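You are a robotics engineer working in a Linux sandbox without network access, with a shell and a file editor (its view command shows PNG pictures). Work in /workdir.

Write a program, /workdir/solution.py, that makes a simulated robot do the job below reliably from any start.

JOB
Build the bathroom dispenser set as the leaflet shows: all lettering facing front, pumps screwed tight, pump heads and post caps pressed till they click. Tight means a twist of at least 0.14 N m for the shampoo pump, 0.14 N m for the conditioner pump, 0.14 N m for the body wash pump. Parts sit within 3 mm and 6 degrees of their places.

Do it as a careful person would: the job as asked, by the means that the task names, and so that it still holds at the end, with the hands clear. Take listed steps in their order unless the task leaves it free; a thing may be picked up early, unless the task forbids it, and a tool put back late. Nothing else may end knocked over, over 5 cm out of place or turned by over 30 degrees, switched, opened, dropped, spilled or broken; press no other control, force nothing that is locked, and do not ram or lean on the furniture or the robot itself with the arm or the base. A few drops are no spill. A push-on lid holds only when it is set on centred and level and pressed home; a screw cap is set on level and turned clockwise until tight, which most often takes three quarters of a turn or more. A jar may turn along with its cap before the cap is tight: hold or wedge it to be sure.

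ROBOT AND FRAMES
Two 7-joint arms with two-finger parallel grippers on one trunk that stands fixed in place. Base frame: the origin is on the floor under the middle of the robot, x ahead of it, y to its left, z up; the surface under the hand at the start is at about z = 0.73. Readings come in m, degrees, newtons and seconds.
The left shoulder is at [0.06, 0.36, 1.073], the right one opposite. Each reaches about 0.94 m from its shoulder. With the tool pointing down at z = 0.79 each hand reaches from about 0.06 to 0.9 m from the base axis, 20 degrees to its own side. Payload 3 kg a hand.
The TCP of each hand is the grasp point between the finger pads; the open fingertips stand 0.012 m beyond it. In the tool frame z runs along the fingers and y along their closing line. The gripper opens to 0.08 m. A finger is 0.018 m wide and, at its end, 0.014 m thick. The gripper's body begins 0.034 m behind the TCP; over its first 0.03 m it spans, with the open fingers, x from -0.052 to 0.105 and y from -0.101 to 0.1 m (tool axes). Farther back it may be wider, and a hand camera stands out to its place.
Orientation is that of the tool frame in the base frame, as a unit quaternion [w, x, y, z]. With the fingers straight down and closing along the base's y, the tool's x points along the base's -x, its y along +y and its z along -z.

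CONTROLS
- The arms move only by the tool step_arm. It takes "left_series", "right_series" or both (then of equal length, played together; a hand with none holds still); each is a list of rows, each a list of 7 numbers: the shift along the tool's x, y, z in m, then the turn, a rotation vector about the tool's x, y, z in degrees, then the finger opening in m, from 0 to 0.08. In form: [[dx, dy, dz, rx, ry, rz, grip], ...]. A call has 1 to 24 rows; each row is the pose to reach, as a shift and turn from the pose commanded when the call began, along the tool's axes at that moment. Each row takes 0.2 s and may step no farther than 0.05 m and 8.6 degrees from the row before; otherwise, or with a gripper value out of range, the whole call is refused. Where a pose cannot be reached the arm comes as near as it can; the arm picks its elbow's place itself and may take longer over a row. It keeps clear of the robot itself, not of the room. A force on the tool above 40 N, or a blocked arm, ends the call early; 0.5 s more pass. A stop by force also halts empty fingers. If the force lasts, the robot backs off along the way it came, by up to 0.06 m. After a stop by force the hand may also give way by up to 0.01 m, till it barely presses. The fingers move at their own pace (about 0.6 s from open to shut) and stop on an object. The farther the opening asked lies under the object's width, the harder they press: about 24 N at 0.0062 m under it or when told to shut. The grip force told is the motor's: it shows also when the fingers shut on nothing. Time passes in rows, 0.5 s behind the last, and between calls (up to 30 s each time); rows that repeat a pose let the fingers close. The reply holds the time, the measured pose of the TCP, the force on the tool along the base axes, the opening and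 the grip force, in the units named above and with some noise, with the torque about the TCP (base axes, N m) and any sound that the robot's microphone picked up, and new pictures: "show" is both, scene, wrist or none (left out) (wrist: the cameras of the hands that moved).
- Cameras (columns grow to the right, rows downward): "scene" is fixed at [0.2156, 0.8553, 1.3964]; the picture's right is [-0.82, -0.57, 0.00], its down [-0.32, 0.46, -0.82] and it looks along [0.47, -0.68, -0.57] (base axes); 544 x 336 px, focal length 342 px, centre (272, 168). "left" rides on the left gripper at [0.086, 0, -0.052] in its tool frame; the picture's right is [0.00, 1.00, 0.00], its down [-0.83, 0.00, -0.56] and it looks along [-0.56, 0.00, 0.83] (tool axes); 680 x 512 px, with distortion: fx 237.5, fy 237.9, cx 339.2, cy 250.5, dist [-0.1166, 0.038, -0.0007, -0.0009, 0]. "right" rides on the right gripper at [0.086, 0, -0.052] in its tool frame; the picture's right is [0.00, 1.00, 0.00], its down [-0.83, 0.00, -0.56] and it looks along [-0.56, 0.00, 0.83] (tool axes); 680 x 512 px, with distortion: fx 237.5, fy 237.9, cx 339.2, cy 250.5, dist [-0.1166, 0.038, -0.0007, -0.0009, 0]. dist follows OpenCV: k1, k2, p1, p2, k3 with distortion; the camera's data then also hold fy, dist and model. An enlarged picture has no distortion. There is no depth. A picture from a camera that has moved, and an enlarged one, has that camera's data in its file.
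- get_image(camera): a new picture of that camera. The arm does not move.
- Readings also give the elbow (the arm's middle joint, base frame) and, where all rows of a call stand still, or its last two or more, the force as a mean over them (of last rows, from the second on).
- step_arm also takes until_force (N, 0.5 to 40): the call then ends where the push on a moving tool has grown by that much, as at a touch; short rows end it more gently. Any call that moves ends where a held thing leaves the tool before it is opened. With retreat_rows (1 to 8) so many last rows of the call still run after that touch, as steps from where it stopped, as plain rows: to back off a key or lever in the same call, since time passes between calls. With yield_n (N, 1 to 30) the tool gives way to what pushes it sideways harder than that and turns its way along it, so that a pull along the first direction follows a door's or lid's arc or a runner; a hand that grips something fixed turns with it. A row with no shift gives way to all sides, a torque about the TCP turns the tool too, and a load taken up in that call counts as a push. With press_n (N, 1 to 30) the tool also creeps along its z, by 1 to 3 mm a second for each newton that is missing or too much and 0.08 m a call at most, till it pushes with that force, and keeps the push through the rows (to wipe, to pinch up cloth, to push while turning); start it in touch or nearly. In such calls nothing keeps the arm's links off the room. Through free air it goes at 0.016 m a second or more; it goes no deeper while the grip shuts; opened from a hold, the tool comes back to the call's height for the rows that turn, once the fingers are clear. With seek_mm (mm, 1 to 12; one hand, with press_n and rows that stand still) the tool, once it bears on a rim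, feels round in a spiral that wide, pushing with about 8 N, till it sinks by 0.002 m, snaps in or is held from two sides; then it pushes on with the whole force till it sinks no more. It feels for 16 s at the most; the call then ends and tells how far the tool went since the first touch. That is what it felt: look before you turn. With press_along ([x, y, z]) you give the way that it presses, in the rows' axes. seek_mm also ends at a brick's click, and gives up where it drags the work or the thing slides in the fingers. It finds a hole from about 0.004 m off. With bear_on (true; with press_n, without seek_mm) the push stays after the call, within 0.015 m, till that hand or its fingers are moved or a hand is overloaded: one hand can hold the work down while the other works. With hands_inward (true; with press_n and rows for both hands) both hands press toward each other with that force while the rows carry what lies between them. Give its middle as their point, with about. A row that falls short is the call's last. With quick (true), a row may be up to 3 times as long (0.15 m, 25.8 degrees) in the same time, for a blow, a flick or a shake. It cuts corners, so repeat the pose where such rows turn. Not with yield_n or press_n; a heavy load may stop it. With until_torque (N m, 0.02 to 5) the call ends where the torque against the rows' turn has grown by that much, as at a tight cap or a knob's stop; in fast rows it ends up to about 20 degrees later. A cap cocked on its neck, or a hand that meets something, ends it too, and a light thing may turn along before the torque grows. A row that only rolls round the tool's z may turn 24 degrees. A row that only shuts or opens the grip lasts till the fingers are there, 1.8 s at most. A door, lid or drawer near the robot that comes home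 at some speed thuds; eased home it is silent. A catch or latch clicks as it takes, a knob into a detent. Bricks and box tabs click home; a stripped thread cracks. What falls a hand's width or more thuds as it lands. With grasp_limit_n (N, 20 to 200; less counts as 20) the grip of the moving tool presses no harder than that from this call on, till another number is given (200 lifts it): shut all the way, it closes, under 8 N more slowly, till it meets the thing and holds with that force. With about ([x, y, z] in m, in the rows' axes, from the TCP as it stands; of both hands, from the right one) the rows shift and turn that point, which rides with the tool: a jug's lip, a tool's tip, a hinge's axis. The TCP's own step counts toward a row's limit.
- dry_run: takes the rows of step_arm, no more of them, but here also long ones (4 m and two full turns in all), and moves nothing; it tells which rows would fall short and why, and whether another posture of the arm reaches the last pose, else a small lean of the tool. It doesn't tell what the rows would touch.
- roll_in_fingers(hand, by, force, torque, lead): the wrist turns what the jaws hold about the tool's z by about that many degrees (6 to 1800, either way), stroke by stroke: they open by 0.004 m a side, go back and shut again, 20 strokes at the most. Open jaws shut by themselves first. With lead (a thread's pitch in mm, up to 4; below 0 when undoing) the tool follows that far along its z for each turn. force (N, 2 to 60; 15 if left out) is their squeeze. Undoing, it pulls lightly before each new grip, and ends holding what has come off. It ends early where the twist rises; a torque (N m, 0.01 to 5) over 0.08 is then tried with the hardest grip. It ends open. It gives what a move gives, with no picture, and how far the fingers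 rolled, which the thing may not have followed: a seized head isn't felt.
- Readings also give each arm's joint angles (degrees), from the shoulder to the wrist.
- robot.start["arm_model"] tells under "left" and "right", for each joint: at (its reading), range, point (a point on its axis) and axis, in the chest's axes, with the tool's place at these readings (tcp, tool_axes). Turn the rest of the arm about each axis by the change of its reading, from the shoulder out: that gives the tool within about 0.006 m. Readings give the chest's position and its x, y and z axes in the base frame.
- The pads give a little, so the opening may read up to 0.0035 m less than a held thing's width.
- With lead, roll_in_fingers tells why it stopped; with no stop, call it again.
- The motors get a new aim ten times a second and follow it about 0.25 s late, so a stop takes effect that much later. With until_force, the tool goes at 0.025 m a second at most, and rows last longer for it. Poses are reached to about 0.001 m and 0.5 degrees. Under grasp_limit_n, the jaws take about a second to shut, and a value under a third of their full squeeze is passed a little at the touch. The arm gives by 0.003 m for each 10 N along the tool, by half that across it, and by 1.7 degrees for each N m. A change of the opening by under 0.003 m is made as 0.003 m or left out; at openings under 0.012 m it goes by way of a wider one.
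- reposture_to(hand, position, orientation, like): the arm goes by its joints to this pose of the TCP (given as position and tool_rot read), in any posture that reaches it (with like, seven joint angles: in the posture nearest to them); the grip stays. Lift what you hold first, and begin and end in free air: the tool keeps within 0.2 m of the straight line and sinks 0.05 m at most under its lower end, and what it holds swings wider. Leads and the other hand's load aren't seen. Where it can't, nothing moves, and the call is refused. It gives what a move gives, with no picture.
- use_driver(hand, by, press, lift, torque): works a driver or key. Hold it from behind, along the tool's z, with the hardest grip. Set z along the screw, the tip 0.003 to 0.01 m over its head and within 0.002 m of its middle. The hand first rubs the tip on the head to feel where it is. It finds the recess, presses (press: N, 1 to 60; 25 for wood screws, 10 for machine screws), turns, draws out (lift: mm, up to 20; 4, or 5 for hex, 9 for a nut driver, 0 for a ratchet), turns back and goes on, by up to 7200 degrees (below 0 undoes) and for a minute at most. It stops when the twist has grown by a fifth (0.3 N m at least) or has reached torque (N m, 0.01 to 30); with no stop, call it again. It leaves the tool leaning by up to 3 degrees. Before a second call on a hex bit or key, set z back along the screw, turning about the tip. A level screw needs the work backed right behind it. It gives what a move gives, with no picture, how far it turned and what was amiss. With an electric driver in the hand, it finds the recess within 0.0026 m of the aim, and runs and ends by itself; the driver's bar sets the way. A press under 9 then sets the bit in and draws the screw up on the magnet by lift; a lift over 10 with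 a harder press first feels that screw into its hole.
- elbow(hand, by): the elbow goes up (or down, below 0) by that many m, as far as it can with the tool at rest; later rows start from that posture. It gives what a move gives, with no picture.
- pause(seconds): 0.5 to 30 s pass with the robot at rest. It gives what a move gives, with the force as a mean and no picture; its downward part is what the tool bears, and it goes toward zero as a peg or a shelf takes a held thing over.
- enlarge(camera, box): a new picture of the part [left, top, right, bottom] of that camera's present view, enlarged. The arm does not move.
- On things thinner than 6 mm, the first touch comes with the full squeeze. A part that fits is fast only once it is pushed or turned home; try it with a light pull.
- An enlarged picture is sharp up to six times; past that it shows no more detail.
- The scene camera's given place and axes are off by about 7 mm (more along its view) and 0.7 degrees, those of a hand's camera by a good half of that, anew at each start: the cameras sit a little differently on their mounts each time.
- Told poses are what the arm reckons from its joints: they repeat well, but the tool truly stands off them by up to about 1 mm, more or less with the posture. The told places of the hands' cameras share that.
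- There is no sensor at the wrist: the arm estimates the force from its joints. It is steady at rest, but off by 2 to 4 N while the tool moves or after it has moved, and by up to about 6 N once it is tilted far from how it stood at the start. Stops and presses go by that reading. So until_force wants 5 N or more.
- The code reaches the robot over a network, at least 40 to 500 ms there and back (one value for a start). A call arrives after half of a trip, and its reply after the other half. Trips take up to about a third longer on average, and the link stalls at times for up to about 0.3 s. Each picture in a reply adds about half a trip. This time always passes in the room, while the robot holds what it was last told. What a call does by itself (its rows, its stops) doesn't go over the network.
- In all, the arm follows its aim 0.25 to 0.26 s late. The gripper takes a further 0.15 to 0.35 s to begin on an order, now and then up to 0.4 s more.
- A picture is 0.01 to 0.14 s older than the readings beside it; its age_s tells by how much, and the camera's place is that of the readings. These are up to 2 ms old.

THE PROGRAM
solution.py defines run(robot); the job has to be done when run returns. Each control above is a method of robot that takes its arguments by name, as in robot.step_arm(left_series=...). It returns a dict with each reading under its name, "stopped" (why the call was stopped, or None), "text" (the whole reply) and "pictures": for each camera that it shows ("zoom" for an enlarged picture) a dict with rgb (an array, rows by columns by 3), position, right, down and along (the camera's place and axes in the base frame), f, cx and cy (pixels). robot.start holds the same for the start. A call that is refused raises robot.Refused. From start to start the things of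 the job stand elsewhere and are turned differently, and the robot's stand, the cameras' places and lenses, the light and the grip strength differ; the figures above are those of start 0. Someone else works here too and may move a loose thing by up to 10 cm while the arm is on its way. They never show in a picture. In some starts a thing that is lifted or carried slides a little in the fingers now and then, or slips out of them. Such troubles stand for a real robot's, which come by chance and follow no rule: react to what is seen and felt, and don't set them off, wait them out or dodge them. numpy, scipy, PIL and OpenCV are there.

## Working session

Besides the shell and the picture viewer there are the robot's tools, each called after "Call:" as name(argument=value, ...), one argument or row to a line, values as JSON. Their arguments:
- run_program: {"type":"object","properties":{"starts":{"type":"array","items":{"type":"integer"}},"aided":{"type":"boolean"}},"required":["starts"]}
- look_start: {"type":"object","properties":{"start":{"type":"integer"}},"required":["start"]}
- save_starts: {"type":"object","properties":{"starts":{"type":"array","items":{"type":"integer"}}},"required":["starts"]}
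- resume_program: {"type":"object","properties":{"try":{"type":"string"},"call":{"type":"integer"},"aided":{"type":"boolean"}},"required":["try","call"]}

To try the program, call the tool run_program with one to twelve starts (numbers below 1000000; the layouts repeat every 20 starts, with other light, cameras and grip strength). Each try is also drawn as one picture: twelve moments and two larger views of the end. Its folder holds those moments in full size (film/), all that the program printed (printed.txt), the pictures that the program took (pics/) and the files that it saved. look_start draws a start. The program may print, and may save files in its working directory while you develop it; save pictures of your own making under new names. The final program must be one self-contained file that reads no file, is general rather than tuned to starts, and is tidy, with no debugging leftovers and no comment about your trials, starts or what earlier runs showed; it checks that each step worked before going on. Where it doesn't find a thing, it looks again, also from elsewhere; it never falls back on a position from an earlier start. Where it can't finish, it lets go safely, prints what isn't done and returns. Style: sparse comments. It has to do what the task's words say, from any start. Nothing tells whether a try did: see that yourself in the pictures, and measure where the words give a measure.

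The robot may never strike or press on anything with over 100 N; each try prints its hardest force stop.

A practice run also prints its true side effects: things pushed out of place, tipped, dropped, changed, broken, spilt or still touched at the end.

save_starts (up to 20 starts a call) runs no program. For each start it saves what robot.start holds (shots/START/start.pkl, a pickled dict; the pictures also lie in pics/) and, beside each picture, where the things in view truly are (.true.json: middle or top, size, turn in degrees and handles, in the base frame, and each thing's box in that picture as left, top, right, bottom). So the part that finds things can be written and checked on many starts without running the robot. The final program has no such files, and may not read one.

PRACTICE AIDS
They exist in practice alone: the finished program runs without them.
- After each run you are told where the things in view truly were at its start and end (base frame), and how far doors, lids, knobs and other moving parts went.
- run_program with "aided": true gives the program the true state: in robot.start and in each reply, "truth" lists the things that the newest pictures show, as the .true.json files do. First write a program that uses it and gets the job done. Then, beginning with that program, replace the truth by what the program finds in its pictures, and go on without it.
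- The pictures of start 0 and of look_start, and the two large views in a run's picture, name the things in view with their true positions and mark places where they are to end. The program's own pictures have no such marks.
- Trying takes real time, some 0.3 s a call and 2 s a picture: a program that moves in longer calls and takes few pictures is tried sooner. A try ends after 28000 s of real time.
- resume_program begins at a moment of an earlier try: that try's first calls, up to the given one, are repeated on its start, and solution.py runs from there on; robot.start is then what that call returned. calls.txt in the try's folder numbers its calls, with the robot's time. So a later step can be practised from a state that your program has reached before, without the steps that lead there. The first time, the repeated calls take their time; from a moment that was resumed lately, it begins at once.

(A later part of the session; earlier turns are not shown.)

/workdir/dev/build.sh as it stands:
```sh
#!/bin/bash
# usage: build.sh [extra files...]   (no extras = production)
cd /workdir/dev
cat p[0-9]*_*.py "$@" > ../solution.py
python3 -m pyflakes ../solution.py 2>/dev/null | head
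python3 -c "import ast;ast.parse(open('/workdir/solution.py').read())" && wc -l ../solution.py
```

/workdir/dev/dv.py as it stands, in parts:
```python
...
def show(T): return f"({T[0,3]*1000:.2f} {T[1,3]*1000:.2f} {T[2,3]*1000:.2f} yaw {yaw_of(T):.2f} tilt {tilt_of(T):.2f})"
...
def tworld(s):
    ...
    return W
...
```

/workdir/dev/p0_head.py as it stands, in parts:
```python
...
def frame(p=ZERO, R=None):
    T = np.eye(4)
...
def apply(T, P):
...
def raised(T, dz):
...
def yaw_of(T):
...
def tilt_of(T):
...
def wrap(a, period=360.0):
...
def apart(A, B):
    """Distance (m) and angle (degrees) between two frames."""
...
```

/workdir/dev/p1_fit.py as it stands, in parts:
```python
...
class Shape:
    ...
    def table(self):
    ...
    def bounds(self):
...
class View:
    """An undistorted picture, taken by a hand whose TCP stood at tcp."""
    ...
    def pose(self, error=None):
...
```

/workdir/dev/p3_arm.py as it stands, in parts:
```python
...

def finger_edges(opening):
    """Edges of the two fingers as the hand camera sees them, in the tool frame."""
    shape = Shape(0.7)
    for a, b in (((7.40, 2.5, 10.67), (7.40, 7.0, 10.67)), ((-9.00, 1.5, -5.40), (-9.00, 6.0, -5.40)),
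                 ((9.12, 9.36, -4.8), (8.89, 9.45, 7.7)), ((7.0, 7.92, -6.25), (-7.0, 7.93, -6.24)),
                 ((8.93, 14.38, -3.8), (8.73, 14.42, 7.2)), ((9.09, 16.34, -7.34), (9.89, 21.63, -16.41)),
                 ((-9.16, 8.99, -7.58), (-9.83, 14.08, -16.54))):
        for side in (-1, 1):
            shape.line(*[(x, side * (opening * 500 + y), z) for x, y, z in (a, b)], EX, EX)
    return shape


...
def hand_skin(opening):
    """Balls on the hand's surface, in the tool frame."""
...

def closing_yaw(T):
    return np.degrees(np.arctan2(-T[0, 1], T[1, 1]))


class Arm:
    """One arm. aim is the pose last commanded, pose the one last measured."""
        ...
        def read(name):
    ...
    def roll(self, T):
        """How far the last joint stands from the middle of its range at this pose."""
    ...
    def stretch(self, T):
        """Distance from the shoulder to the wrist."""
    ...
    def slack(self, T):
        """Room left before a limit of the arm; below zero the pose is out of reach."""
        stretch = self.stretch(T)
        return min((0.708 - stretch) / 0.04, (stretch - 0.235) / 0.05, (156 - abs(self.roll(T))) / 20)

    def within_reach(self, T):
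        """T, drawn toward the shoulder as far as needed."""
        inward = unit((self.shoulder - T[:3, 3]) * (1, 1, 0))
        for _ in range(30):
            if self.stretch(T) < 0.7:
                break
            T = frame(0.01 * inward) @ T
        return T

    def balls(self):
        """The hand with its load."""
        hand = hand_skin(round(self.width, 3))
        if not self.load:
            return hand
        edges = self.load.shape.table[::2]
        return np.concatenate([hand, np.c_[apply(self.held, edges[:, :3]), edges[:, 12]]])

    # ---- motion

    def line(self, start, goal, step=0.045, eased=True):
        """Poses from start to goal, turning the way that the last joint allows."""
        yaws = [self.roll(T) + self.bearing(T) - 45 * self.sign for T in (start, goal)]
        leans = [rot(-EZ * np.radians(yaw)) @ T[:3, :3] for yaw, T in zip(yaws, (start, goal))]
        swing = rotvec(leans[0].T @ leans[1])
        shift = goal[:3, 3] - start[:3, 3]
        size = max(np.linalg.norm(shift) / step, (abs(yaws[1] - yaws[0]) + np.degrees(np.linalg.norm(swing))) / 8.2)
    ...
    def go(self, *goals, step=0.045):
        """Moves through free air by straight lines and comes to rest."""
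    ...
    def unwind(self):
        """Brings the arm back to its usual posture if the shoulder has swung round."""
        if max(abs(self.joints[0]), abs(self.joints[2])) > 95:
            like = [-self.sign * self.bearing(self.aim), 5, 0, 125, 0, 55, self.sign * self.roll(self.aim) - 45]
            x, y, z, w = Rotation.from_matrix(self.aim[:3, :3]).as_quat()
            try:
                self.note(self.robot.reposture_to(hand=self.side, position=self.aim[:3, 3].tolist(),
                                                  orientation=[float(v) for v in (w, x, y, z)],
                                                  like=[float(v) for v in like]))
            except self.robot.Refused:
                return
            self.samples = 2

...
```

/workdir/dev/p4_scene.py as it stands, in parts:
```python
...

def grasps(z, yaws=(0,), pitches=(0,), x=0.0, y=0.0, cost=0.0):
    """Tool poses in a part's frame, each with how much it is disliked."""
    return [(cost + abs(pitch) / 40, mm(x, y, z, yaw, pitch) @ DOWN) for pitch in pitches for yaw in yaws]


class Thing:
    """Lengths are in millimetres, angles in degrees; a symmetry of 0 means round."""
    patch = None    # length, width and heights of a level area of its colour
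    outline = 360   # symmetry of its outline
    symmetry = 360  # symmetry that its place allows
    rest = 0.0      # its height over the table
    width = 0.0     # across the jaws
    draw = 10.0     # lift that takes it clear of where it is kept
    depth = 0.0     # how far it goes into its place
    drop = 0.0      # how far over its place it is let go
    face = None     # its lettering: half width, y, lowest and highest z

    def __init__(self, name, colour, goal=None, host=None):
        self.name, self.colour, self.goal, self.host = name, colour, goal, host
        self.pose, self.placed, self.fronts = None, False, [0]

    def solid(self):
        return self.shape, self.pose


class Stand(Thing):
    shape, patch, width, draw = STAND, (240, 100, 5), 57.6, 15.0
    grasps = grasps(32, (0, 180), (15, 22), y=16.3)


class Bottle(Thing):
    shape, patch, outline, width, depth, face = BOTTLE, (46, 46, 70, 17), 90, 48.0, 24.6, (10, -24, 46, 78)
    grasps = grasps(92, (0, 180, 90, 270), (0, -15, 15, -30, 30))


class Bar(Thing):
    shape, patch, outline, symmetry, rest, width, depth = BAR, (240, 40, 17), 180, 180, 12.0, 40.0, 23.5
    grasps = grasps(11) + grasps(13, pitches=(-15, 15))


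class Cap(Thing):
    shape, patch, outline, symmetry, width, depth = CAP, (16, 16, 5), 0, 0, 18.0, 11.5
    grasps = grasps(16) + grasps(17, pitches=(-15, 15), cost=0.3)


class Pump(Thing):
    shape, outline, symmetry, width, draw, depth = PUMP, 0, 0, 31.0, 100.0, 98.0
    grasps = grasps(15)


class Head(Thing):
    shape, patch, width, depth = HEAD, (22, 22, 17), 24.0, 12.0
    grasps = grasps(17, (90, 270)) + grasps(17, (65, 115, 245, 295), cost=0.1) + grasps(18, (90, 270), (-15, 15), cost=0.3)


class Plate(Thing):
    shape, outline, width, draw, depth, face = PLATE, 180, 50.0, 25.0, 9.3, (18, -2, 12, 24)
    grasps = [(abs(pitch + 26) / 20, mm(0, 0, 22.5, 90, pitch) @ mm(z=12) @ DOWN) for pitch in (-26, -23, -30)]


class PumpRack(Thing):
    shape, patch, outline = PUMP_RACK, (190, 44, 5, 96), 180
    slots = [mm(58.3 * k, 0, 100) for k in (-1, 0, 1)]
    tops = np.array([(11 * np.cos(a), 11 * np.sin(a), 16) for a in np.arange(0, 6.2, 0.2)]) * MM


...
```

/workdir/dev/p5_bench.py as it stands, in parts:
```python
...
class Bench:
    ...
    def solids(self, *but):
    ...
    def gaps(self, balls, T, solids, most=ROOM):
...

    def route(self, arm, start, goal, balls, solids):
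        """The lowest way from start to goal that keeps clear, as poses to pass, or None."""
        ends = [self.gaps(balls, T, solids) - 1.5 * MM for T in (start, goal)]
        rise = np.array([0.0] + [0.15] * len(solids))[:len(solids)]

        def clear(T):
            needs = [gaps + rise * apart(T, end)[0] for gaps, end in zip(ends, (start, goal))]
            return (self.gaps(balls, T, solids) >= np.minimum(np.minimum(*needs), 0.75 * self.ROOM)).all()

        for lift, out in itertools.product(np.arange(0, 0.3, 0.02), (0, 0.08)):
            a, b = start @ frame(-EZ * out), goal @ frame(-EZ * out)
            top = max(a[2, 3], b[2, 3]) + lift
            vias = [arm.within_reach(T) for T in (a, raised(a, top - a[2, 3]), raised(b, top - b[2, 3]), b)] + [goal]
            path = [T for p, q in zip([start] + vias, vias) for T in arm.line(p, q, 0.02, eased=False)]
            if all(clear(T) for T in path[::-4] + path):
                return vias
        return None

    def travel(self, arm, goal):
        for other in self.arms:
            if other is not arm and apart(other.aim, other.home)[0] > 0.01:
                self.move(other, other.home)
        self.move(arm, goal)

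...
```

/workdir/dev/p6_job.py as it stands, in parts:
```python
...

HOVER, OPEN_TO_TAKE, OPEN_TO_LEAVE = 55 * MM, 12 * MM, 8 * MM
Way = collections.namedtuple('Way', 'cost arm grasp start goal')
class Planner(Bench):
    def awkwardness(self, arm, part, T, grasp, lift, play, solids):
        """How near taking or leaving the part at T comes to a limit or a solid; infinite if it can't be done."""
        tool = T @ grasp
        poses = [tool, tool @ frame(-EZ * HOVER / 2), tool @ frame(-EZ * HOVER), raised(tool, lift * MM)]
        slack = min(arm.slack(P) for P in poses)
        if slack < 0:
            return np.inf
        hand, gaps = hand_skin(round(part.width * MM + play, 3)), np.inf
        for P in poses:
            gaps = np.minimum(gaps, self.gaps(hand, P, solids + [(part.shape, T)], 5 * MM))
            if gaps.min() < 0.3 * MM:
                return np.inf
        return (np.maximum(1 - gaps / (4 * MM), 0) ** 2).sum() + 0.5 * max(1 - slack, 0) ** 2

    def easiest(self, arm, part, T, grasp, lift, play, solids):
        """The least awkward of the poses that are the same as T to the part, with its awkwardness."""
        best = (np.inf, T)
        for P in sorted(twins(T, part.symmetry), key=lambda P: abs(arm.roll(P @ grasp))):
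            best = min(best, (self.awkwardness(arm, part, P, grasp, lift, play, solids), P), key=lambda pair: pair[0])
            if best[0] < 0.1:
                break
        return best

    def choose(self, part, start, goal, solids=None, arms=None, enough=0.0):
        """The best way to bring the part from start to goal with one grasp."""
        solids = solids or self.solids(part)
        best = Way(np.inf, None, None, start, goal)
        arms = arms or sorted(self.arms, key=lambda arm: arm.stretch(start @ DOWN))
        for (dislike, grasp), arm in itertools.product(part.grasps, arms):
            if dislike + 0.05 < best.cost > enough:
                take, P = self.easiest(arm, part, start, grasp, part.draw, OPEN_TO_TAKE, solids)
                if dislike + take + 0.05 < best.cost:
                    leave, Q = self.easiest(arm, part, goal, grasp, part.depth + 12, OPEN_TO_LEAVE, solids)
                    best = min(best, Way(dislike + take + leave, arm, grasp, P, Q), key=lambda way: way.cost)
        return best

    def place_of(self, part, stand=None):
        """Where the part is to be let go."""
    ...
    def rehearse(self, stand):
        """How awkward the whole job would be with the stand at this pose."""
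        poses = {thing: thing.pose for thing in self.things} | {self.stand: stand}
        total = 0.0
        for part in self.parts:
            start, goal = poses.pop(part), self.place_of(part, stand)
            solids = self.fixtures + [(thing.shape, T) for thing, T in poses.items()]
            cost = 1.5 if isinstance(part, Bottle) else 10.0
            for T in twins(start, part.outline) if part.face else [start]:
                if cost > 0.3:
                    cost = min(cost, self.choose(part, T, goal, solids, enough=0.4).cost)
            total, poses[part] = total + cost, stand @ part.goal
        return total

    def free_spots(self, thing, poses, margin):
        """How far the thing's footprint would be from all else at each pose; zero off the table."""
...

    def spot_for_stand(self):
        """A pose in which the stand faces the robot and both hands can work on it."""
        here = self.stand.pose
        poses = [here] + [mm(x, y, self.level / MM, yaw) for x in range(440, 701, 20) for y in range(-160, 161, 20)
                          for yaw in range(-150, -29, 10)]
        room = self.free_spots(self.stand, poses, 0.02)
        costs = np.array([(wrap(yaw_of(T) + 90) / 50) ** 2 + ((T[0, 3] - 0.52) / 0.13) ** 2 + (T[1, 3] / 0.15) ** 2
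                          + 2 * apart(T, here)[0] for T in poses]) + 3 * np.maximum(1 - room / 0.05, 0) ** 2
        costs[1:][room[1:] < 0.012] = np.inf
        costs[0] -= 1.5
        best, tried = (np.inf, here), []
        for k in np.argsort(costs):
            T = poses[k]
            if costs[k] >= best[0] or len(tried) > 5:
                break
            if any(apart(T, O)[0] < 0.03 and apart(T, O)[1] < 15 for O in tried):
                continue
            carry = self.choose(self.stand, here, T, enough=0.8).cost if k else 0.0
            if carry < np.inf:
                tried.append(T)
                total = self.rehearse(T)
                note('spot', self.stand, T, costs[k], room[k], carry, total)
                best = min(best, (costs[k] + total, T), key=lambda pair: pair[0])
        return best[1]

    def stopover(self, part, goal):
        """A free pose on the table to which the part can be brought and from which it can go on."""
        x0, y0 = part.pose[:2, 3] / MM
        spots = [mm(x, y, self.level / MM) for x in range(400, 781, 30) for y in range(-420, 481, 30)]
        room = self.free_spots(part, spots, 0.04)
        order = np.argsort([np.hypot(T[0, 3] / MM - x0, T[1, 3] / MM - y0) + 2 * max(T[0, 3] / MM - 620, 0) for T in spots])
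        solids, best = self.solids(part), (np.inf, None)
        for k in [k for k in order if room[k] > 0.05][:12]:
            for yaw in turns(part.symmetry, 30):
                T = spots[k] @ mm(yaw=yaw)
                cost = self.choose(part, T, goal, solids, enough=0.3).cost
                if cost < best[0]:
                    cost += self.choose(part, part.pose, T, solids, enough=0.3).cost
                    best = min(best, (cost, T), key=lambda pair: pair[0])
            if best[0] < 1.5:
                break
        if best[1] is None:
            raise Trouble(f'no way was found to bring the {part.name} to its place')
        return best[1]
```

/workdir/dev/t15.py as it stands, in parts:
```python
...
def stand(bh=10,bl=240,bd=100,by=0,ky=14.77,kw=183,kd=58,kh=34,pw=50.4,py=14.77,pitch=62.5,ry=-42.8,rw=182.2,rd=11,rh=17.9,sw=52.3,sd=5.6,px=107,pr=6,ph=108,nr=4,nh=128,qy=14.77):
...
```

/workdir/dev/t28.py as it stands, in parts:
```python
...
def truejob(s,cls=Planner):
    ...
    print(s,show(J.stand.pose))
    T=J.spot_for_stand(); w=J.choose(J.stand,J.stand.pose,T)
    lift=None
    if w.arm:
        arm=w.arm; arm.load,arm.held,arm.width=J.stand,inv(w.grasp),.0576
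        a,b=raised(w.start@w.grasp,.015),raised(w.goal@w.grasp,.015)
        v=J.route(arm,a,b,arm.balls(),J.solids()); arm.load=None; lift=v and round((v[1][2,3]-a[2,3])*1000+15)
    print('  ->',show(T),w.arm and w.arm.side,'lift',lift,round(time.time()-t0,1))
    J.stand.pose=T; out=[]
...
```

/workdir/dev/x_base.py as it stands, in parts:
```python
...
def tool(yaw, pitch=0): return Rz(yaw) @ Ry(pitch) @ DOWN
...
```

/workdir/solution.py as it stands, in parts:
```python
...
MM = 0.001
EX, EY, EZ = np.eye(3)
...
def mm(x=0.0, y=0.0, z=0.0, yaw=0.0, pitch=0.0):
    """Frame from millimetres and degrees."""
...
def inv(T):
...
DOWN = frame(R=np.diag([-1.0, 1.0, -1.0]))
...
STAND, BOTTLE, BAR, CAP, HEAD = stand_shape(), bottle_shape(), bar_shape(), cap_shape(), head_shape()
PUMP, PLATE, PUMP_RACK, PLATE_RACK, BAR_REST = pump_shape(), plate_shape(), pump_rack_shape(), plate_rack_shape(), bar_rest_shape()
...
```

```bash
cd /workdir/dev; python3 - <<'EOF'
s=open('p4_scene.py').read()
a=s.index('def grasps('); b=s.index('class Thing')
s=s[:a]+'''Grasp = collections.namedtuple('Grasp', 'dislike pose width')


def grasps(width, z, yaws=(0,), pitches=(0,), y=0.0, dislike=0.0):
    """Tool poses in a part's frame; a pitch above zero raises the camera."""
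    return [Grasp(dislike + abs(pitch) / 40, mm(0, y, z, yaw, pitch) @ DOWN, width * MM) for pitch in pitches for yaw in yaws]


'''+s[b:]
a=s.index('class Stand('); b=s.index('class PumpRack')
s=s[:a]+'''class Stand(Thing):
    shape, patch, draw = STAND, (240, 100, 5), 15.0
    grasps = grasps(57.6, 32, (0, 180), (15, 22), y=16.3)


class Bottle(Thing):
    shape, patch, outline, depth, face = BOTTLE, (46, 46, 70, 17), 90, 24.6, (10, -24, 46, 78)
    grasps = grasps(48, 92.5, (0, 180, 90, 270), (0, -15, 15, -30, 30))


class Bar(Thing):
    shape, patch, outline, symmetry, rest, depth = BAR, (240, 40, 17), 180, 180, 12.0, 23.5
    grasps = grasps(40, 11) + grasps(40, 13, pitches=(-15, 15))


class Cap(Thing):
    shape, patch, outline, symmetry, depth = CAP, (16, 16, 5), 0, 0, 11.5
    grasps = grasps(18, 16) + grasps(18, 17, pitches=(-15, 15, -30, 30), dislike=0.3)


class Pump(Thing):
    shape, outline, symmetry, draw, depth = PUMP, 0, 0, 100.0, 98.0
    grasps = grasps(31, 15)


class Head(Thing):
    shape, patch, depth = HEAD, (22, 22, 17), 12.0
    grasps = (grasps(24, 17, (90, 270)) + grasps(24, 17, (65, 115, 245, 295), dislike=0.1)
              + grasps(47.8, 17, (0, 180), y=-11.9, dislike=0.5)
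              + grasps(24, 18, (90, 270, 65, 115, 245, 295), (-15, 15, -30, 30), dislike=0.3))


class Plate(Thing):
    shape, outline, draw, depth, face = PLATE, 180, 25.0, 9.3, (18, -2, 12, 24)
    grasps = [Grasp(abs(pitch + 26) / 20, mm(0, 0, 22.5, 90, pitch) @ mm(z=12) @ DOWN, 50 * MM) for pitch in (-26, -23, -30)]


'''+s[b:]
s=s.replace("    width = 0.0     # across the jaws\n","")
open('p4_scene.py','w').write(s)
s=open('p6_job.py').read()
s=s.replace("        tool = T @ grasp\n","        tool = T @ grasp.pose\n").replace("part.width * MM + play","grasp.width + play").replace("arm.roll(P @ grasp)","arm.roll(P @ grasp.pose)")
s=s.replace("for (dislike, grasp), arm in itertools","for grasp, arm in itertools").replace("if dislike +","if grasp.dislike +").replace("Way(dislike +","Way(grasp.dislike +")
open('p6_job.py','w').write(s)
s=open('t28.py').read()
s=s.replace("inv(w.grasp)","inv(w.grasp.pose)").replace("@w.grasp,","@w.grasp.pose,")
open('t28.py','w').write(s)
EOF
cat > t29.py <<'EOF'
from t28 import *
J=truejob(16); T=mm(480,-160,730,-70); w=J.choose(J.stand,J.stand.pose,T)
arm=w.arm; arm.load,arm.held,arm.width=J.stand,inv(w.grasp.pose),.0576
a,b=raised(w.start@w.grasp.pose,.015),raised(w.goal@w.grasp.pose,.015)
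np.set_printoptions(precision=1,suppress=True,linewidth=200)
for P in [a]+arm.line(a,b,.02,False): print(round(arm.roll(P)),round(arm.stretch(P),3),J.gaps(arm.balls(),P,J.solids())*1000)
EOF
python3 t29.py; python3 t28.py | grep -v spot
```

```text
-84 0.478 [14.9 20.  20.  20.  20.  20.  20.  20.  20.  20.  20.  20.  20.  20.  20.  20.  20.  20.  20.  20.  20. ]
-91 0.468 [14.9 20.  20.  20.  20.  20.  20.  20.  20.  20.  20.  20.  20.  20.  20.  20.  20.  20.  20.  20.  20. ]
-98 0.458 [14.9 20.  20.  15.2 20.  20.  17.  20.  20.  20.  20.  20.  20.  20.  20.  20.  20.  20.  20.  20.  20. ]
-105 0.447 [14.9 20.  20.   6.8 20.  20.  18.3 20.  20.  20.  20.  20.  20.  20.  20.  20.  20.  20.  20.  20.  20. ]
-112 0.436 [14.9 20.  20.   3.3 20.  20.  18.9 20.  20.  20.  20.  20.  20.  20.  20.  20.  20.  20.  20.  20.  20. ]
-119 0.425 [14.9 20.  20.   6.2 20.  20.  18.4 20.  20.  20.  20.  20.  20.  20.  20.  20.  20.  20.  20.  20.  20. ]
-127 0.414 [14.9 20.  20.  12.2 20.  20.  16.7 20.  20.  20.  20.  20.  20.  20.  20.  20.  20.  20.  20.  20.  20. ]
-134 0.403 [14.9 20.  20.  15.6 20.  20.  14.1 20.  20.  20.  20.  20.  20.  20.  20.  20.  20.  20.  20.  20.  20. ]
10 (694.00 -49.00 730.00 yaw 49.00 tilt 0.00)
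  -> (540.00 -20.00 730.00 yaw -90.00 tilt 0.00) left lift 15 13.0
   [inf via (670.00 120.00 730.00 yaw -150.00 tilt 0.00) 0.1] l0.08 l0.19 l0.67 l0.00 r0.00 r0.00 r0.01 r0.01 r0.01 r0.00 r0.01 r0.00 r0.00 l0.06 l0.48 16.0
16 (522.00 -154.00 730.00 yaw -17.00 tilt 0.00)
  -> (480.00 -160.00 730.00 yaw -70.00 tilt 0.00) right lift None 9.7
   l0.08 l0.19 r0.19 l0.00 r0.00 r0.01 r0.01 r0.01 r0.01 r0.00 l0.00 r0.04 r0.12 r0.31 l0.48 10.8
0 (662.00 17.00 730.00 yaw -174.00 tilt 0.00)
  -> (620.00 60.00 730.00 yaw -90.00 tilt 0.00) left lift 92 14.4
   l0.08 l0.19 l0.48 l0.00 r0.26 r0.04 r0.02 r0.02 r0.05 r0.00 r1.08 r0.00 l0.00 l0.00 l0.80 15.8
1 (510.00 -96.00 730.00 yaw 6.00 tilt 0.00)
  -> (520.00 -60.00 730.00 yaw -60.00 tilt 0.00) right lift 15 7.9
   l0.08 l0.19 l0.41 l0.00 r0.00 r0.72 r0.01 r0.01 r0.01 r0.59 r0.00 r0.04 r0.00 r0.00 r0.48 8.9
14 (676.00 6.00 730.00 yaw 171.00 tilt 0.00)
  -> (580.00 40.00 730.00 yaw -90.00 tilt 0.00) left lift 15 8.5
   l0.35 l0.19 l0.58 l0.00 r0.00 r0.00 r0.07 r0.01 r0.01 r0.10 r0.00 r0.00 l0.00 l0.00 l0.48 9.5
15 (603.00 75.00 730.00 yaw 97.00 tilt 0.00)
  -> (603.00 75.00 730.00 yaw 97.00 tilt 0.00) None lift None 6.7
   l1.27 l0.08 [inf via (490.00 -360.00 730.00 yaw 0.00 tilt 0.00) 0.1] r0.19 l0.00 r0.00 r0.00 r0.01 r0.01 r0.01 r0.00 r0.00 r0.00 [inf via (490.00 -30.00 730.00 yaw -120.00 tilt 0.00) 0.4] l0.28 l0.49 l1.08 14.5
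18 (591.00 -11.00 730.00 yaw 19.00 tilt 0.00)
  -> (600.00 -20.00 730.00 yaw -110.00 tilt 0.00) left lift 132 10.4Traceback (most recent call last):
  File "/workdir/dev/t28.py", line 32, in <module>
    S=J.stopover(p,g); out.append(f'[{w.cost:.1f} via {show(S)} {J.choose(p,p.pose,S).cost:.1f}]'); p.pose=S; w=J.choose(p,p.pose,g)
  File "/workdir/dev/p6_job.py", line 125, in stopover
    raise Trouble(f'no way was found to bring the {part.name} to its place')
dv.Trouble: no way was found to bring the body wash name plate to its place
```

```bash
cd /workdir/dev; cat > t29.py <<'EOF'
from t28 import *
np.set_printoptions(precision=1,suppress=True,linewidth=200)
J=truejob(16); T=mm(480,-160,730,-70); w=J.choose(J.stand,J.stand.pose,T)
arm=w.arm; arm.load,arm.held,arm.width=J.stand,inv(w.grasp.pose),.0576
a,b=raised(w.start@w.grasp.pose,.2),raised(w.goal@w.grasp.pose,.2)
for P in [a]+arm.line(a,b,.02,False): print(round(arm.roll(P)),round(arm.stretch(P),3),J.gaps(arm.balls(),P,J.solids())*1000)
J=truejob(18); J.stand.pose=mm(600,-20,730,-110)
for p in J.parts[:-3]: p.pose=J.stand.pose@p.goal
for p in J.parts[-3:]:
  for arm in J.arms:
    for T in (p.pose,J.place_of(p)):
        P=T@p.grasps[0].pose
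        print(p.name,arm.side,show(T),round(arm.roll(P)),round(arm.stretch(P),3),round(arm.stretch(P@frame(-EZ*HOVER)),3),J.gaps(hand_skin(.062),P,J.solids(p)).min()*1000)
for s in range(20):
    try: W=tworld(s)
    except IndexError: continue
    print(s,[round(arm.stretch(W[f'plate{i}'][1]@p.grasps[0].pose@frame(-EZ*HOVER)),3) for i in range(3)],end=' ')
m=J.robot.start['arm_model']['left']
for k in m: print(k,np.array(m[k]).round(4).tolist())
EOF
python3 t29.py
```

```text
-84 0.483 [20. 20. 20. 20. 20. 20. 20. 20. 20. 20. 20. 20. 20. 20. 20. 20. 20. 20. 20. 20. 20.]
-91 0.473 [20. 20. 20. 20. 20. 20. 20. 20. 20. 20. 20. 20. 20. 20. 20. 20. 20. 20. 20. 20. 20.]
-98 0.462 [20. 20. 20. 20. 20. 20. 20. 20. 20. 20. 20. 20. 20. 20. 20. 20. 20. 20. 20. 20. 20.]
-105 0.45 [20. 20. 20. 20. 20. 20. 20. 20. 20. 20. 20. 20. 20. 20. 20. 20. 20. 20. 20. 20. 20.]
-112 0.439 [20. 20. 20. 20. 20. 20. 20. 20. 20. 20. 20. 20. 20. 20. 20. 20. 20. 20. 20. 20. 20.]
-119 0.426 [20. 20. 20. 20. 20. 20. 20. 20. 20. 20. 20. 20. 20. 20. 20. 20. 20. 20. 20. 20. 20.]
-127 0.414 [20. 20. 20. 20. 20. 20. 20. 20. 20. 20. 20. 20. 20. 20. 20. 20. 20. 20. 20. 20. 20.]
-134 0.402 [20. 20. 20. 20. 20. 20. 20. 20. 20. 20. 20. 20. 20. 20. 20. 20. 20. 20. 20. 20. 20.]
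shampoo name plate right (451.00 342.00 734.00 yaw -86.00 tilt 0.00) -108 0.683 0.664 11.818790963770336
shampoo name plate right (582.68 52.28 740.00 yaw -110.00 tilt 0.00) -111 0.549 0.53 10.240666774216509
shampoo name plate left (451.00 342.00 734.00 yaw -86.00 tilt 0.00) 54 0.268 0.221 11.818790963770336
shampoo name plate left (582.68 52.28 740.00 yaw -110.00 tilt 0.00) 57 0.458 0.422 10.240666774216509
body wash name plate right (445.00 424.00 734.00 yaw -86.00 tilt 0.00) -110 0.755 0.738 11.818790963770281
body wash name plate right (540.27 -64.24 740.00 yaw -110.00 tilt 0.00) -105 0.444 0.42 10.240666774216503
body wash name plate left (445.00 424.00 734.00 yaw -86.00 tilt 0.00) 38 0.267 0.22 11.818790963770281
body wash name plate left (540.27 -64.24 740.00 yaw -110.00 tilt 0.00) 70 0.494 0.46 10.240666774216503
conditioner name plate right (458.00 260.00 734.00 yaw -86.00 tilt 0.00) -105 0.613 0.592 11.888547437514523
conditioner name plate right (561.47 -5.98 747.00 yaw -110.00 tilt 0.00) -108 0.494 0.473 14.125401299298048
conditioner name plate left (458.00 260.00 734.00 yaw -86.00 tilt 0.00) 68 0.285 0.241 11.888547437514523
conditioner name plate left (561.47 -5.98 747.00 yaw -110.00 tilt 0.00) 64 0.471 0.436 14.125401299298048
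0 [np.float64(0.355), np.float64(0.381), np.float64(0.342)] 1 [np.float64(0.234), np.float64(0.28), np.float64(0.202)] 2 [np.float64(0.277), np.float64(0.259), np.float64(0.311)] 3 [np.float64(0.304), np.float64(0.354), np.float64(0.266)] 4 [np.float64(0.236), np.float64(0.266), np.float64(0.224)] 5 [np.float64(0.198), np.float64(0.212), np.float64(0.203)] 6 [np.float64(0.221), np.float64(0.216), np.float64(0.244)] 7 [np.float64(0.338), np.float64(0.382), np.float64(0.308)] 8 [np.float64(0.285), np.float64(0.316), np.float64(0.271)] 9 [np.float64(0.184), np.float64(0.207), np.float64(0.179)] 10 [np.float64(0.269), np.float64(0.285), np.float64(0.268)] 11 [np.float64(0.338), np.float64(0.337), np.float64(0.354)] 12 [np.float64(0.26), np.float64(0.27), np.float64(0.268)] 13 [np.float64(0.232), np.float64(0.255), np.float64(0.228)] 14 [np.float64(0.324), np.float64(0.318), np.float64(0.344)] 15 [np.float64(0.225), np.float64(0.231), np.float64(0.236)] 16 [np.float64(0.223), np.float64(0.287), np.float64(0.173)] 17 [np.float64(0.217), np.float64(0.225), np.float64(0.227)] 18 [np.float64(0.221), np.float64(0.241), np.float64(0.22)] 19 [np.float64(0.286), np.float64(0.284), np.float64(0.305)] at [11.2, 8.99, 5.29, 109.13, -0.95, 61.94, 16.88]
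range [[-164.0, 164.0], [-99.0, 99.0], [-164.0, 164.0], [6.0, 174.0], [-164.0, 164.0], [-33.0, 179.0], [-209.0, 119.0]]
point [[0.06, 0.36, 0.0], [0.06, 0.36, 0.0], [0.1084, 0.3504, 0.3121], [0.1865, 0.3272, 0.2993], [0.5483, 0.2189, 0.1913], [0.5483, 0.2189, 0.1913], [0.6325, 0.1934, 0.0843]]
axis [[0.0, 0.0, -1.0], [0.1943, 0.9809, 0.0], [-0.1533, 0.0304, -0.9877], [0.2828, 0.9591, -0.0144], [-0.8444, 0.256, 0.4706], [0.2903, 0.9569, 0.0003], [0.0002, -0.0003, 1.0]]Traceback (most recent call last):
  File "/workdir/dev/t29.py", line 19, in <module>
    for k in m: print(k,np.array(m[k]).round(4).tolist())
                        ~~~~~~~~~~~~~~~~~~~~^^^
numpy._core._exceptions._UFuncOutputCastingError: Cannot cast ufunc 'multiply' output from dtype('float64') to dtype('bool') with casting rule 'same_kind'
```

```bash
cd /workdir/dev; cat > hook.py <<'EOF'

# ---- dev hooks
import pickle, time, os
_n=[0]; _calls=[0]; TAG=['']; TRUTH={}; ROBOT=[None]; T0=time.process_time()
_look=Arm.look
def _look2(self,*a,**k):
    v=_look(self,*a,**k); _n[0]+=1
    v.name=f'v{_n[0]:03d}'
    pickle.dump(dict(pic=dict(v.pic_raw,rgb=None),tcp=v.tool[:3,3],opening=v.opening,mount=self.lens.mount,error=self.lens.error.copy(),table=self.lens.table,side=self.side,tag=TAG[0],call=_calls[0],joints=self.joints),open(v.name+'.pkl','wb'))
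    return v
Arm.look=_look2
_vi=View.__init__
def _vi2(self,pic,*a,**k):
    _vi(self,pic,*a,**k); self.pic_raw={k:v for k,v in pic.items() if k!='rgb'}
View.__init__=_vi2
class Spy:
    def __init__(s,r): s.r=r; s.start=r.start; s.Refused=r.Refused; s.t=0; s.took(r.start); ROBOT[0]=s
    def took(s,r):
        s.t=r.get('time_s',s.t)
        if r.get('truth'):
            new=r['truth']; s.seen=new
            for t in new: TRUTH[t['name']]=t
    def __getattr__(s,n):
        f=getattr(s.r,n)
        def g(**k):
            r=f(**k); _calls[0]+=1; s.took(r)
            extra={a:b for a,b in r.items() if a not in('text','pictures','truth','time_s','stopped') and not a.startswith(('left_','right_','chest'))}
            if n!='enlarge' and (r.get('stopped') or extra or n not in('step_arm','pause')): print(f'      #{_calls[0]} {n}',{a:b for a,b in k.items() if 'series' not in a and n!='reposture_to'},'stopped:',r.get('stopped'),extra)
            return r
        return g
def show(T): return f"({T[0,3]*1000:.1f} {T[1,3]*1000:.1f} {T[2,3]*1000:.1f} y{yaw_of(T):.1f} t{tilt_of(T):.1f})"
def true_of(thing,T):
    name={'stand':'dispenser stand'}.get(thing.name,'post cap' if 'cap' in thing.name else thing.name)
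    c=[t for t in ROBOT[0].__dict__.get('seen',[]) if t['name']==name]
    if not c: return ''
    m=apply(T,thing.shape.bounds[0]*(1,1,1)); t=min(c,key=lambda t:np.linalg.norm(np.array(t['centre'])-m))
    if name.endswith('head'): m=apply(T,np.array([0,-.0119,.0102]))
    d=(m-t['centre'])*1000
    return f" | err {d[0]:.1f} {d[1]:.1f} {d[2]:.1f} y{wrap(yaw_of(T)-t['yaw'],thing.outline or 1e-6):.1f} truetilt {t['tilt']}"
def note(what,thing=None,T=None,*more):
    print(f'  #{_calls[0]} v{_n[0]} t{ROBOT[0].t:.0f} c{time.process_time()-T0:.0f}',what,thing.name if thing else '',show(T) if T is not None else '',*[f'{m:.3f}' if isinstance(m,(float,np.floating)) else m for m in more],true_of(thing,T) if T is not None and what in('sight','found') or what.startswith('cal') else '',flush=True)
EOF
cat > x9.py <<'EOF'
def run(robot):
    robot=Spy(robot); np.set_printoptions(precision=0,suppress=True)
    L=Arm(robot,'left'); g=Plate.grasps[0].pose
    L.go(mm(500,400,1000)@DOWN)
    for x,y,yaw in((380,490,-73),(385,360,-85),(360,420,-100)):
        T=mm(x,y,734,yaw)@g
        for name,P in(('up200',raised(T,.2)),('up120',raised(T,.12)),('up55',raised(T,.055)),('axis',T@frame(-EZ*.055)),('axis135',T@frame(-EZ*.135)),('up55',raised(T,.055)),('up200',raised(T,.2))):
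            try: L.go(P); e='ok'
            except Trouble as t: e=str(t)
            print(x,y,name,round(L.stretch(P),3),e,np.round(np.array(apart(L.pose,P))*(1000,1),1).tolist(),L.joints,(np.array(L.reply['left_elbow'])*1000).round())
        L.go(mm(500,400,1000)@DOWN); print(L.joints)
    print(L.reply['text']); print({k:type(v) for k,v in L.reply.items()})
EOF
./build.sh hook.py x9.py
```

```text
1340 ../solution.py
```

Call:
run_program(
  starts=[0],
  aided=true,
)

```text
start 0: the program crashed; ended at 21 s after 9 calls; force stops 0; side effects: none; picture: runs/013_start0/film.png
truly, at the start (base frame, m): dispenser stand middle [0.662, 0.017, 0.794], turned -174.0 degrees; shampoo bottle middle [0.559, 0.572, 0.791], turned 22.0 degrees; shampoo name plate middle [0.592, 0.309, 0.748], turned -83.0 degrees; conditioner bottle middle [0.753, 0.161, 0.791], turned 62.0 degrees; conditioner name plate middle [0.602, 0.228, 0.748], turned -83.0 degrees; body wash bottle middle [0.813, 0.582, 0.791], turned -77.0 degrees; body wash name plate middle [0.582, 0.391, 0.748], turned -83.0 degrees; lock bar middle [0.723, 0.38, 0.746], turned -77.0 degrees; shampoo pump middle [0.782, -0.137, 0.806], turned -73.0 degrees; shampoo pump head middle [0.652, -0.248, 0.74], turned -107.0 degrees; conditioner pump middle [0.798, -0.193, 0.806], turned -73.0 degrees; conditioner pump head middle [0.622, -0.089, 0.74], turned -111.0 degrees; body wash pump middle [0.815, -0.249, 0.806], turned -73.0 degrees; body wash pump head middle [0.547, -0.153, 0.74], turned -24.0 degrees; post cap middle [0.712, -0.186, 0.739], turned -58.0 degrees; post cap middle [0.716, -0.076, 0.739], turned -90.0 degrees
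truly, at the end (base frame, m): dispenser stand middle [0.662, 0.017, 0.794], turned -174.0 degrees; shampoo bottle middle [0.559, 0.572, 0.791], turned 22.0 degrees; shampoo name plate middle [0.592, 0.309, 0.748], turned -83.0 degrees; conditioner bottle middle [0.753, 0.161, 0.791], turned 62.0 degrees; conditioner name plate middle [0.602, 0.228, 0.748], turned -83.0 degrees; body wash bottle middle [0.813, 0.582, 0.791], turned -77.0 degrees; body wash name plate middle [0.582, 0.391, 0.748], turned -83.0 degrees; lock bar middle [0.723, 0.38, 0.746], turned -77.0 degrees; shampoo pump middle [0.782, -0.137, 0.806], turned -73.0 degrees; shampoo pump head middle [0.652, -0.248, 0.74], turned -107.0 degrees; conditioner pump middle [0.798, -0.193, 0.806], turned -73.0 degrees; conditioner pump head middle [0.622, -0.089, 0.74], turned -111.0 degrees; body wash pump middle [0.815, -0.249, 0.806], turned -73.0 degrees; body wash pump head middle [0.547, -0.153, 0.74], turned -24.0 degrees; post cap middle [0.712, -0.186, 0.739], turned -58.0 degrees; post cap middle [0.716, -0.076, 0.739], turned -90.0 degrees
      #1 step_arm {} stopped: None {"left joints allow a turn about the tool's z of": [210.0, -130.0]}
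      #2 step_arm {} stopped: None {"left joints allow a turn about the tool's z of": [150.0, -170.0]}
380 490 up200 0.176 ok [0.3, 0.2] [-58. -48.  52. 174.  74.  33. -54.] [   6.  155. 1321.]
      #3 step_arm {} stopped: None {"left joints allow a turn about the tool's z of": [140.0, -280.0]}
380 490 up120 0.175 ok [0.1, 0.1] [-71. -24.  69. 167. 108.  15. -87.] [ 100.  242. 1375.]
      #4 step_arm {} stopped: None {"left joints allow a turn about the tool's z of": [150.0, -270.0]}
380 490 up55 0.199 ok [0.1, 0.1] [-106.  -28.  104.  162.  131.   23. -106.] [ 184.  221. 1341.]
      #5 step_arm {} stopped: None {"left joints allow a turn about the tool's z of": [140.0, -280.0]}
380 490 axis 0.182 ok [0.6, 0.1] [-103.  -28.  102.  165.  135.   24. -109.] [ 175.  216. 1343.]
      #6 step_arm {} stopped: None {"left joints allow a turn about the tool's z of": [100.0, -280.0]}
380 490 axis135 0.118 ok [0.2, 0.2] [ -27.  -20.   25.  174.  120.    2. -104.] [  42.  311. 1395.]
      #7 step_arm {} stopped: None {"left joints allow a turn about the tool's z of": [150.0, -280.0]}
380 490 up55 0.199 ok [0.5, 0.2] [  -1.    6.  -16.  154.  162.    7. -162.] [ 173.  386. 1378.]
      #8 step_arm {} stopped: None {"left joints allow a turn about the tool's z of": [90.0, -280.0]}
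380 490 up200 0.176 ok [0.5, 0.2] [  22.  -21.  -32.  153.  143.  -23. -143.] [  31.  419. 1393.]
      #9 step_arm {} stopped: None {'left hand out of reach, approached as far as the arm can': 'row 4 (row 4: joint 5, 6 at its end (1 is at the shoulder); short by 0.02 m and 4.0 degrees)', "left joints allow a turn about the tool's z of": [40.0, -280.0]}
Traceback (most recent call last):
  File "solution.py", line 1339, in run
    L.go(mm(500,400,1000)@DOWN); print(L.joints)
    ~~~~^^^^^^^^^^^^^^^^^^^^^^^
  File "solution.py", line 619, in go
    raise Trouble(f'the {self.side} arm fell short by {off / MM:.0f} mm and {turn:.0f} degrees')
<run_path>.Trouble: the left arm fell short by 98 mm and 20 degrees
```

```bash
cd /workdir/dev; git init -q . 2>/dev/null; python3 - <<'EOF'
s=open('p3_arm.py').read()
s=s.replace("(stretch - 0.235) / 0.05","(stretch - 0.2) / 0.05")
s=s.replace('''        """T, drawn toward the shoulder as far as needed."""''','''        """T, shifted toward the shoulder or away from it as far as needed."""''')
s=s.replace('''            if self.stretch(T) < 0.7:
                break
            T = frame(0.01 * inward) @ T
        return T
''','''            stretch = self.stretch(T)
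            if 0.25 < stretch < 0.7:
                break
            T = frame((0.01 if stretch > 0.5 else -0.01) * inward) @ T
        return T

    def hover(self, T):
        """Where the hand stands before it goes to T, and after it leaves."""
        return self.within_reach(T @ frame(-HOVER * EZ))
''')
s=s.replace("if max(abs(self.joints[0]), abs(self.joints[2])) > 95:","if max(abs(self.joints[0]), abs(self.joints[2])) > 95 or abs(self.joints[4]) > 70:")
s=s.replace("def finger_edges","HOVER = 55 * MM\n\n\ndef finger_edges")
open('p3_arm.py','w').write(s)

s=open('p5_bench.py').read()
a=s.index('    def route('); b=s.index('    def travel(')
s=s[:a]+'''    def route(self, arm, start, goal, balls, solids):
        """The lowest way from start to goal that keeps clear, as poses to pass, or None."""
        ends = [(self.gaps(balls, T, solids) - 1.5 * MM, T[:2, 3]) for T in (start, goal)]
        widening = 0.15 * (np.arange(len(solids)) > 0)

        def clear(T):
            needs = [gaps + widening * np.linalg.norm(T[:2, 3] - place) for gaps, place in ends]
            return (self.gaps(balls, T, solids) >= np.minimum(np.minimum(*needs), 0.75 * self.ROOM)).all()

        for lift, out in itertools.product(np.arange(0, 0.3, 0.02), (0, 0.08)):
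            a, d = start @ frame(-EZ * out), goal @ frame(-EZ * out)
            b, c = (raised(T, max(a[2, 3], d[2, 3]) + lift - T[2, 3]) for T in (a, d))
            for turn in ([], [frame(c[:3, 3], b[:3, :3])], [frame(b[:3, 3], c[:3, :3])]):
                vias = [arm.within_reach(T) for T in (a, b, *turn, c, d)] + [goal]
                path = [T for p, q in zip([start] + vias, vias) for T in arm.line(p, q, 0.02, eased=False)]
                if all(arm.slack(T) > 0 for T in turn) and all(clear(T) for T in path[::-4] + path):
                    return vias
        return None

'''+s[b:]
open('p5_bench.py','w').write(s)

s=open('p6_job.py').read()
s=s.replace("HOVER, OPEN_TO_TAKE, OPEN_TO_LEAVE = 55 * MM, 12 * MM, 8 * MM","OPEN_TO_TAKE, OPEN_TO_LEAVE = 12 * MM, 8 * MM")
s=s.replace('''        poses = [tool, tool @ frame(-EZ * HOVER / 2), tool @ frame(-EZ * HOVER), raised(tool, lift * MM)]
        slack = min(arm.slack(P) for P in poses)
        if slack < 0:
            return np.inf
        hand, gaps = hand_skin(round(grasp.width + play, 3)), np.inf
        for P in poses:
''','''        lifted = raised(tool, lift * MM)
        slack = min(arm.slack(tool), arm.slack(lifted))
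        if slack < 0:
            return np.inf
        hand, gaps, hover = hand_skin(round(grasp.width + play, 3)), np.inf, arm.hover(tool)
        for P in (tool, (tool + hover) / 2, hover, lifted):
''')
a=s.index('    def spot_for_stand'); b=s.index('    def stopover')
s=s[:a]+'''    def carrying_cost(self, T):
        """How awkward it is to bring the stand to T, and how high it has to be lifted for that."""
        way = self.choose(self.stand, self.stand.pose, T, enough=0.8)
        if way.arm is None:
            return np.inf
        start, goal = (raised(P @ way.grasp.pose, self.stand.draw * MM) for P in (way.start, way.goal))
        balls = loaded_hand(way.grasp.width, STAND, inv(way.grasp.pose))
        vias = self.route(way.arm, start, goal, balls, self.solids(self.stand))
        return np.inf if vias is None else way.cost + (max(P[2, 3] for P in vias) - start[2, 3]) / 0.03

    def spot_for_stand(self):
        """The cost of the best pose in which the stand faces the robot and both hands can work on it, and that pose."""
        here = self.stand.pose
        poses = [here] + [mm(x, y, self.level / MM, yaw) for x in range(440, 701, 20) for y in range(-160, 161, 20)
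                          for yaw in range(-150, -29, 10)]
        room = self.free_spots(self.stand, poses, 0.02)
        costs = np.array([(wrap(yaw_of(T) + 90) / 50) ** 2 + ((T[0, 3] - 0.52) / 0.13) ** 2 + (T[1, 3] / 0.15) ** 2
                          + 2 * apart(T, here)[0] for T in poses]) + 3 * np.maximum(1 - room / 0.05, 0) ** 2
        costs[1:][room[1:] < 0.012] = np.inf
        costs[0] -= 1.0
        best, tried = (np.inf, here), []
        for k in np.argsort(costs):
            T = poses[k]
            if costs[k] + 0.5 >= best[0] or len(tried) > 11:
                break
            if all(apart(T, O)[0] > 0.035 or apart(T, O)[1] > 15 for O in tried):
                tried.append(T)
                cost = costs[k] + (self.carrying_cost(T) if k else 0.0)
                if cost + 0.3 < best[0]:
                    total = self.rehearse(T)
                    note('spot', self.stand, T, costs[k], room[k], cost - costs[k], total)
                    best = min(best, (cost + total, T), key=lambda pair: pair[0])
        return best

'''+s[b:]
s=s.replace("total, poses[part] = total + cost, stand @ part.goal","total, poses[part] = total + max(cost - (1.5 if isinstance(part, Bottle) else 0.7), 0), stand @ part.goal")
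s=s.replace("cost = 1.5 if isinstance(part, Bottle) else 10.0","cost = 2.0 if isinstance(part, Bottle) else 10.0").replace("if cost > 0.3:","if cost > 0.7:").replace("enough=0.4).cost","enough=0.7).cost")
s=s.replace('''    def stopover(self, part, goal):
        """A free pose on the table to which the part can be brought and from which it can go on."""''','''    def stopover(self, part, goal, aside=0.0):
        """A free pose on the table, at least so far aside from the middle, by which the part can get to goal."""''')
s=s.replace("for y in range(-420, 481, 30)]","for y in range(-420, 481, 30) if abs(y) >= aside / MM]")
open('p6_job.py','w').write(s)

s=open('p3_arm.py').read()
a=s.index('    def balls('); b=s.index('    # ---- motion')
s=s[:a]+'''    def balls(self):
        return loaded_hand(self.width, self.load.shape, self.held) if self.load else hand_skin(round(self.width, 3))

'''+s[b:]
s=s.replace('''def closing_yaw''','''def loaded_hand(opening, shape, held):
    edges = shape.table[::2]
    return np.concatenate([hand_skin(round(opening, 3)), np.c_[apply(held, edges[:, :3]), edges[:, 12]]])


def closing_yaw''')
open('p3_arm.py','w').write(s)

s=open('t28.py').read()
s=s.replace("T=J.spot_for_stand(); w=","""c,T=J.spot_for_stand()
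    for b in sorted(J.bottles,key=lambda b:apart(b.pose,J.stand.pose)[0]):
        if c<5: break
        b.pose=J.stopover(b,mm(540,0,740,-90),.3); print('  aside',round(c,1),b.name,show(b.pose)); c,T=J.spot_for_stand()
    w=""").replace("print('  ->',","print('  ->',round(c,1),")
open('t28.py','w').write(s)
EOF
mv p6_job.py p6_plan.py; python3 t28.py | grep -v spot
```

```text
10 (694.00 -49.00 730.00 yaw 49.00 tilt 0.00)
  -> 0.9 (540.00 -20.00 730.00 yaw -90.00 tilt 0.00) left lift 15 2.4
   [inf via (670.00 120.00 730.00 yaw -150.00 tilt 0.00) 0.1] l0.08 l0.19 l0.67 l0.00 r0.00 r0.00 r0.01 r0.01 r0.01 r0.00 r0.01 r0.00 l0.00 l0.00 l0.48 5.1
16 (522.00 -154.00 730.00 yaw -17.00 tilt 0.00)
  aside 7.2 body wash bottle (490.00 300.00 730.00 yaw -150.00 tilt 0.00)
  -> 1.6 (460.00 -100.00 730.00 yaw -70.00 tilt 0.00) right lift 15 12.0
   l0.08 l0.19 l0.19 l0.00 r0.00 r0.00 r0.01 r0.01 r0.01 r0.00 r0.00 r0.00 l0.00 r0.00 l0.48 12.9
0 (662.00 17.00 730.00 yaw -174.00 tilt 0.00)
  aside 6.1 conditioner bottle (580.00 -330.00 730.00 yaw 120.00 tilt 0.00)Traceback (most recent call last):
  File "/workdir/dev/t28.py", line 24, in <module>
    b.pose=J.stopover(b,mm(540,0,740,-90),.3); print('  aside',round(c,1),b.name,show(b.pose)); c,T=J.spot_for_stand()
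           ~~~~~~~~~~^^^^^^^^^^^^^^^^^^^^^^^^
  File "/workdir/dev/p6_plan.py", line 134, in stopover
    raise Trouble(f'no way was found to bring the {part.name} to its place')
dv.Trouble: no way was found to bring the shampoo bottle to its place
```

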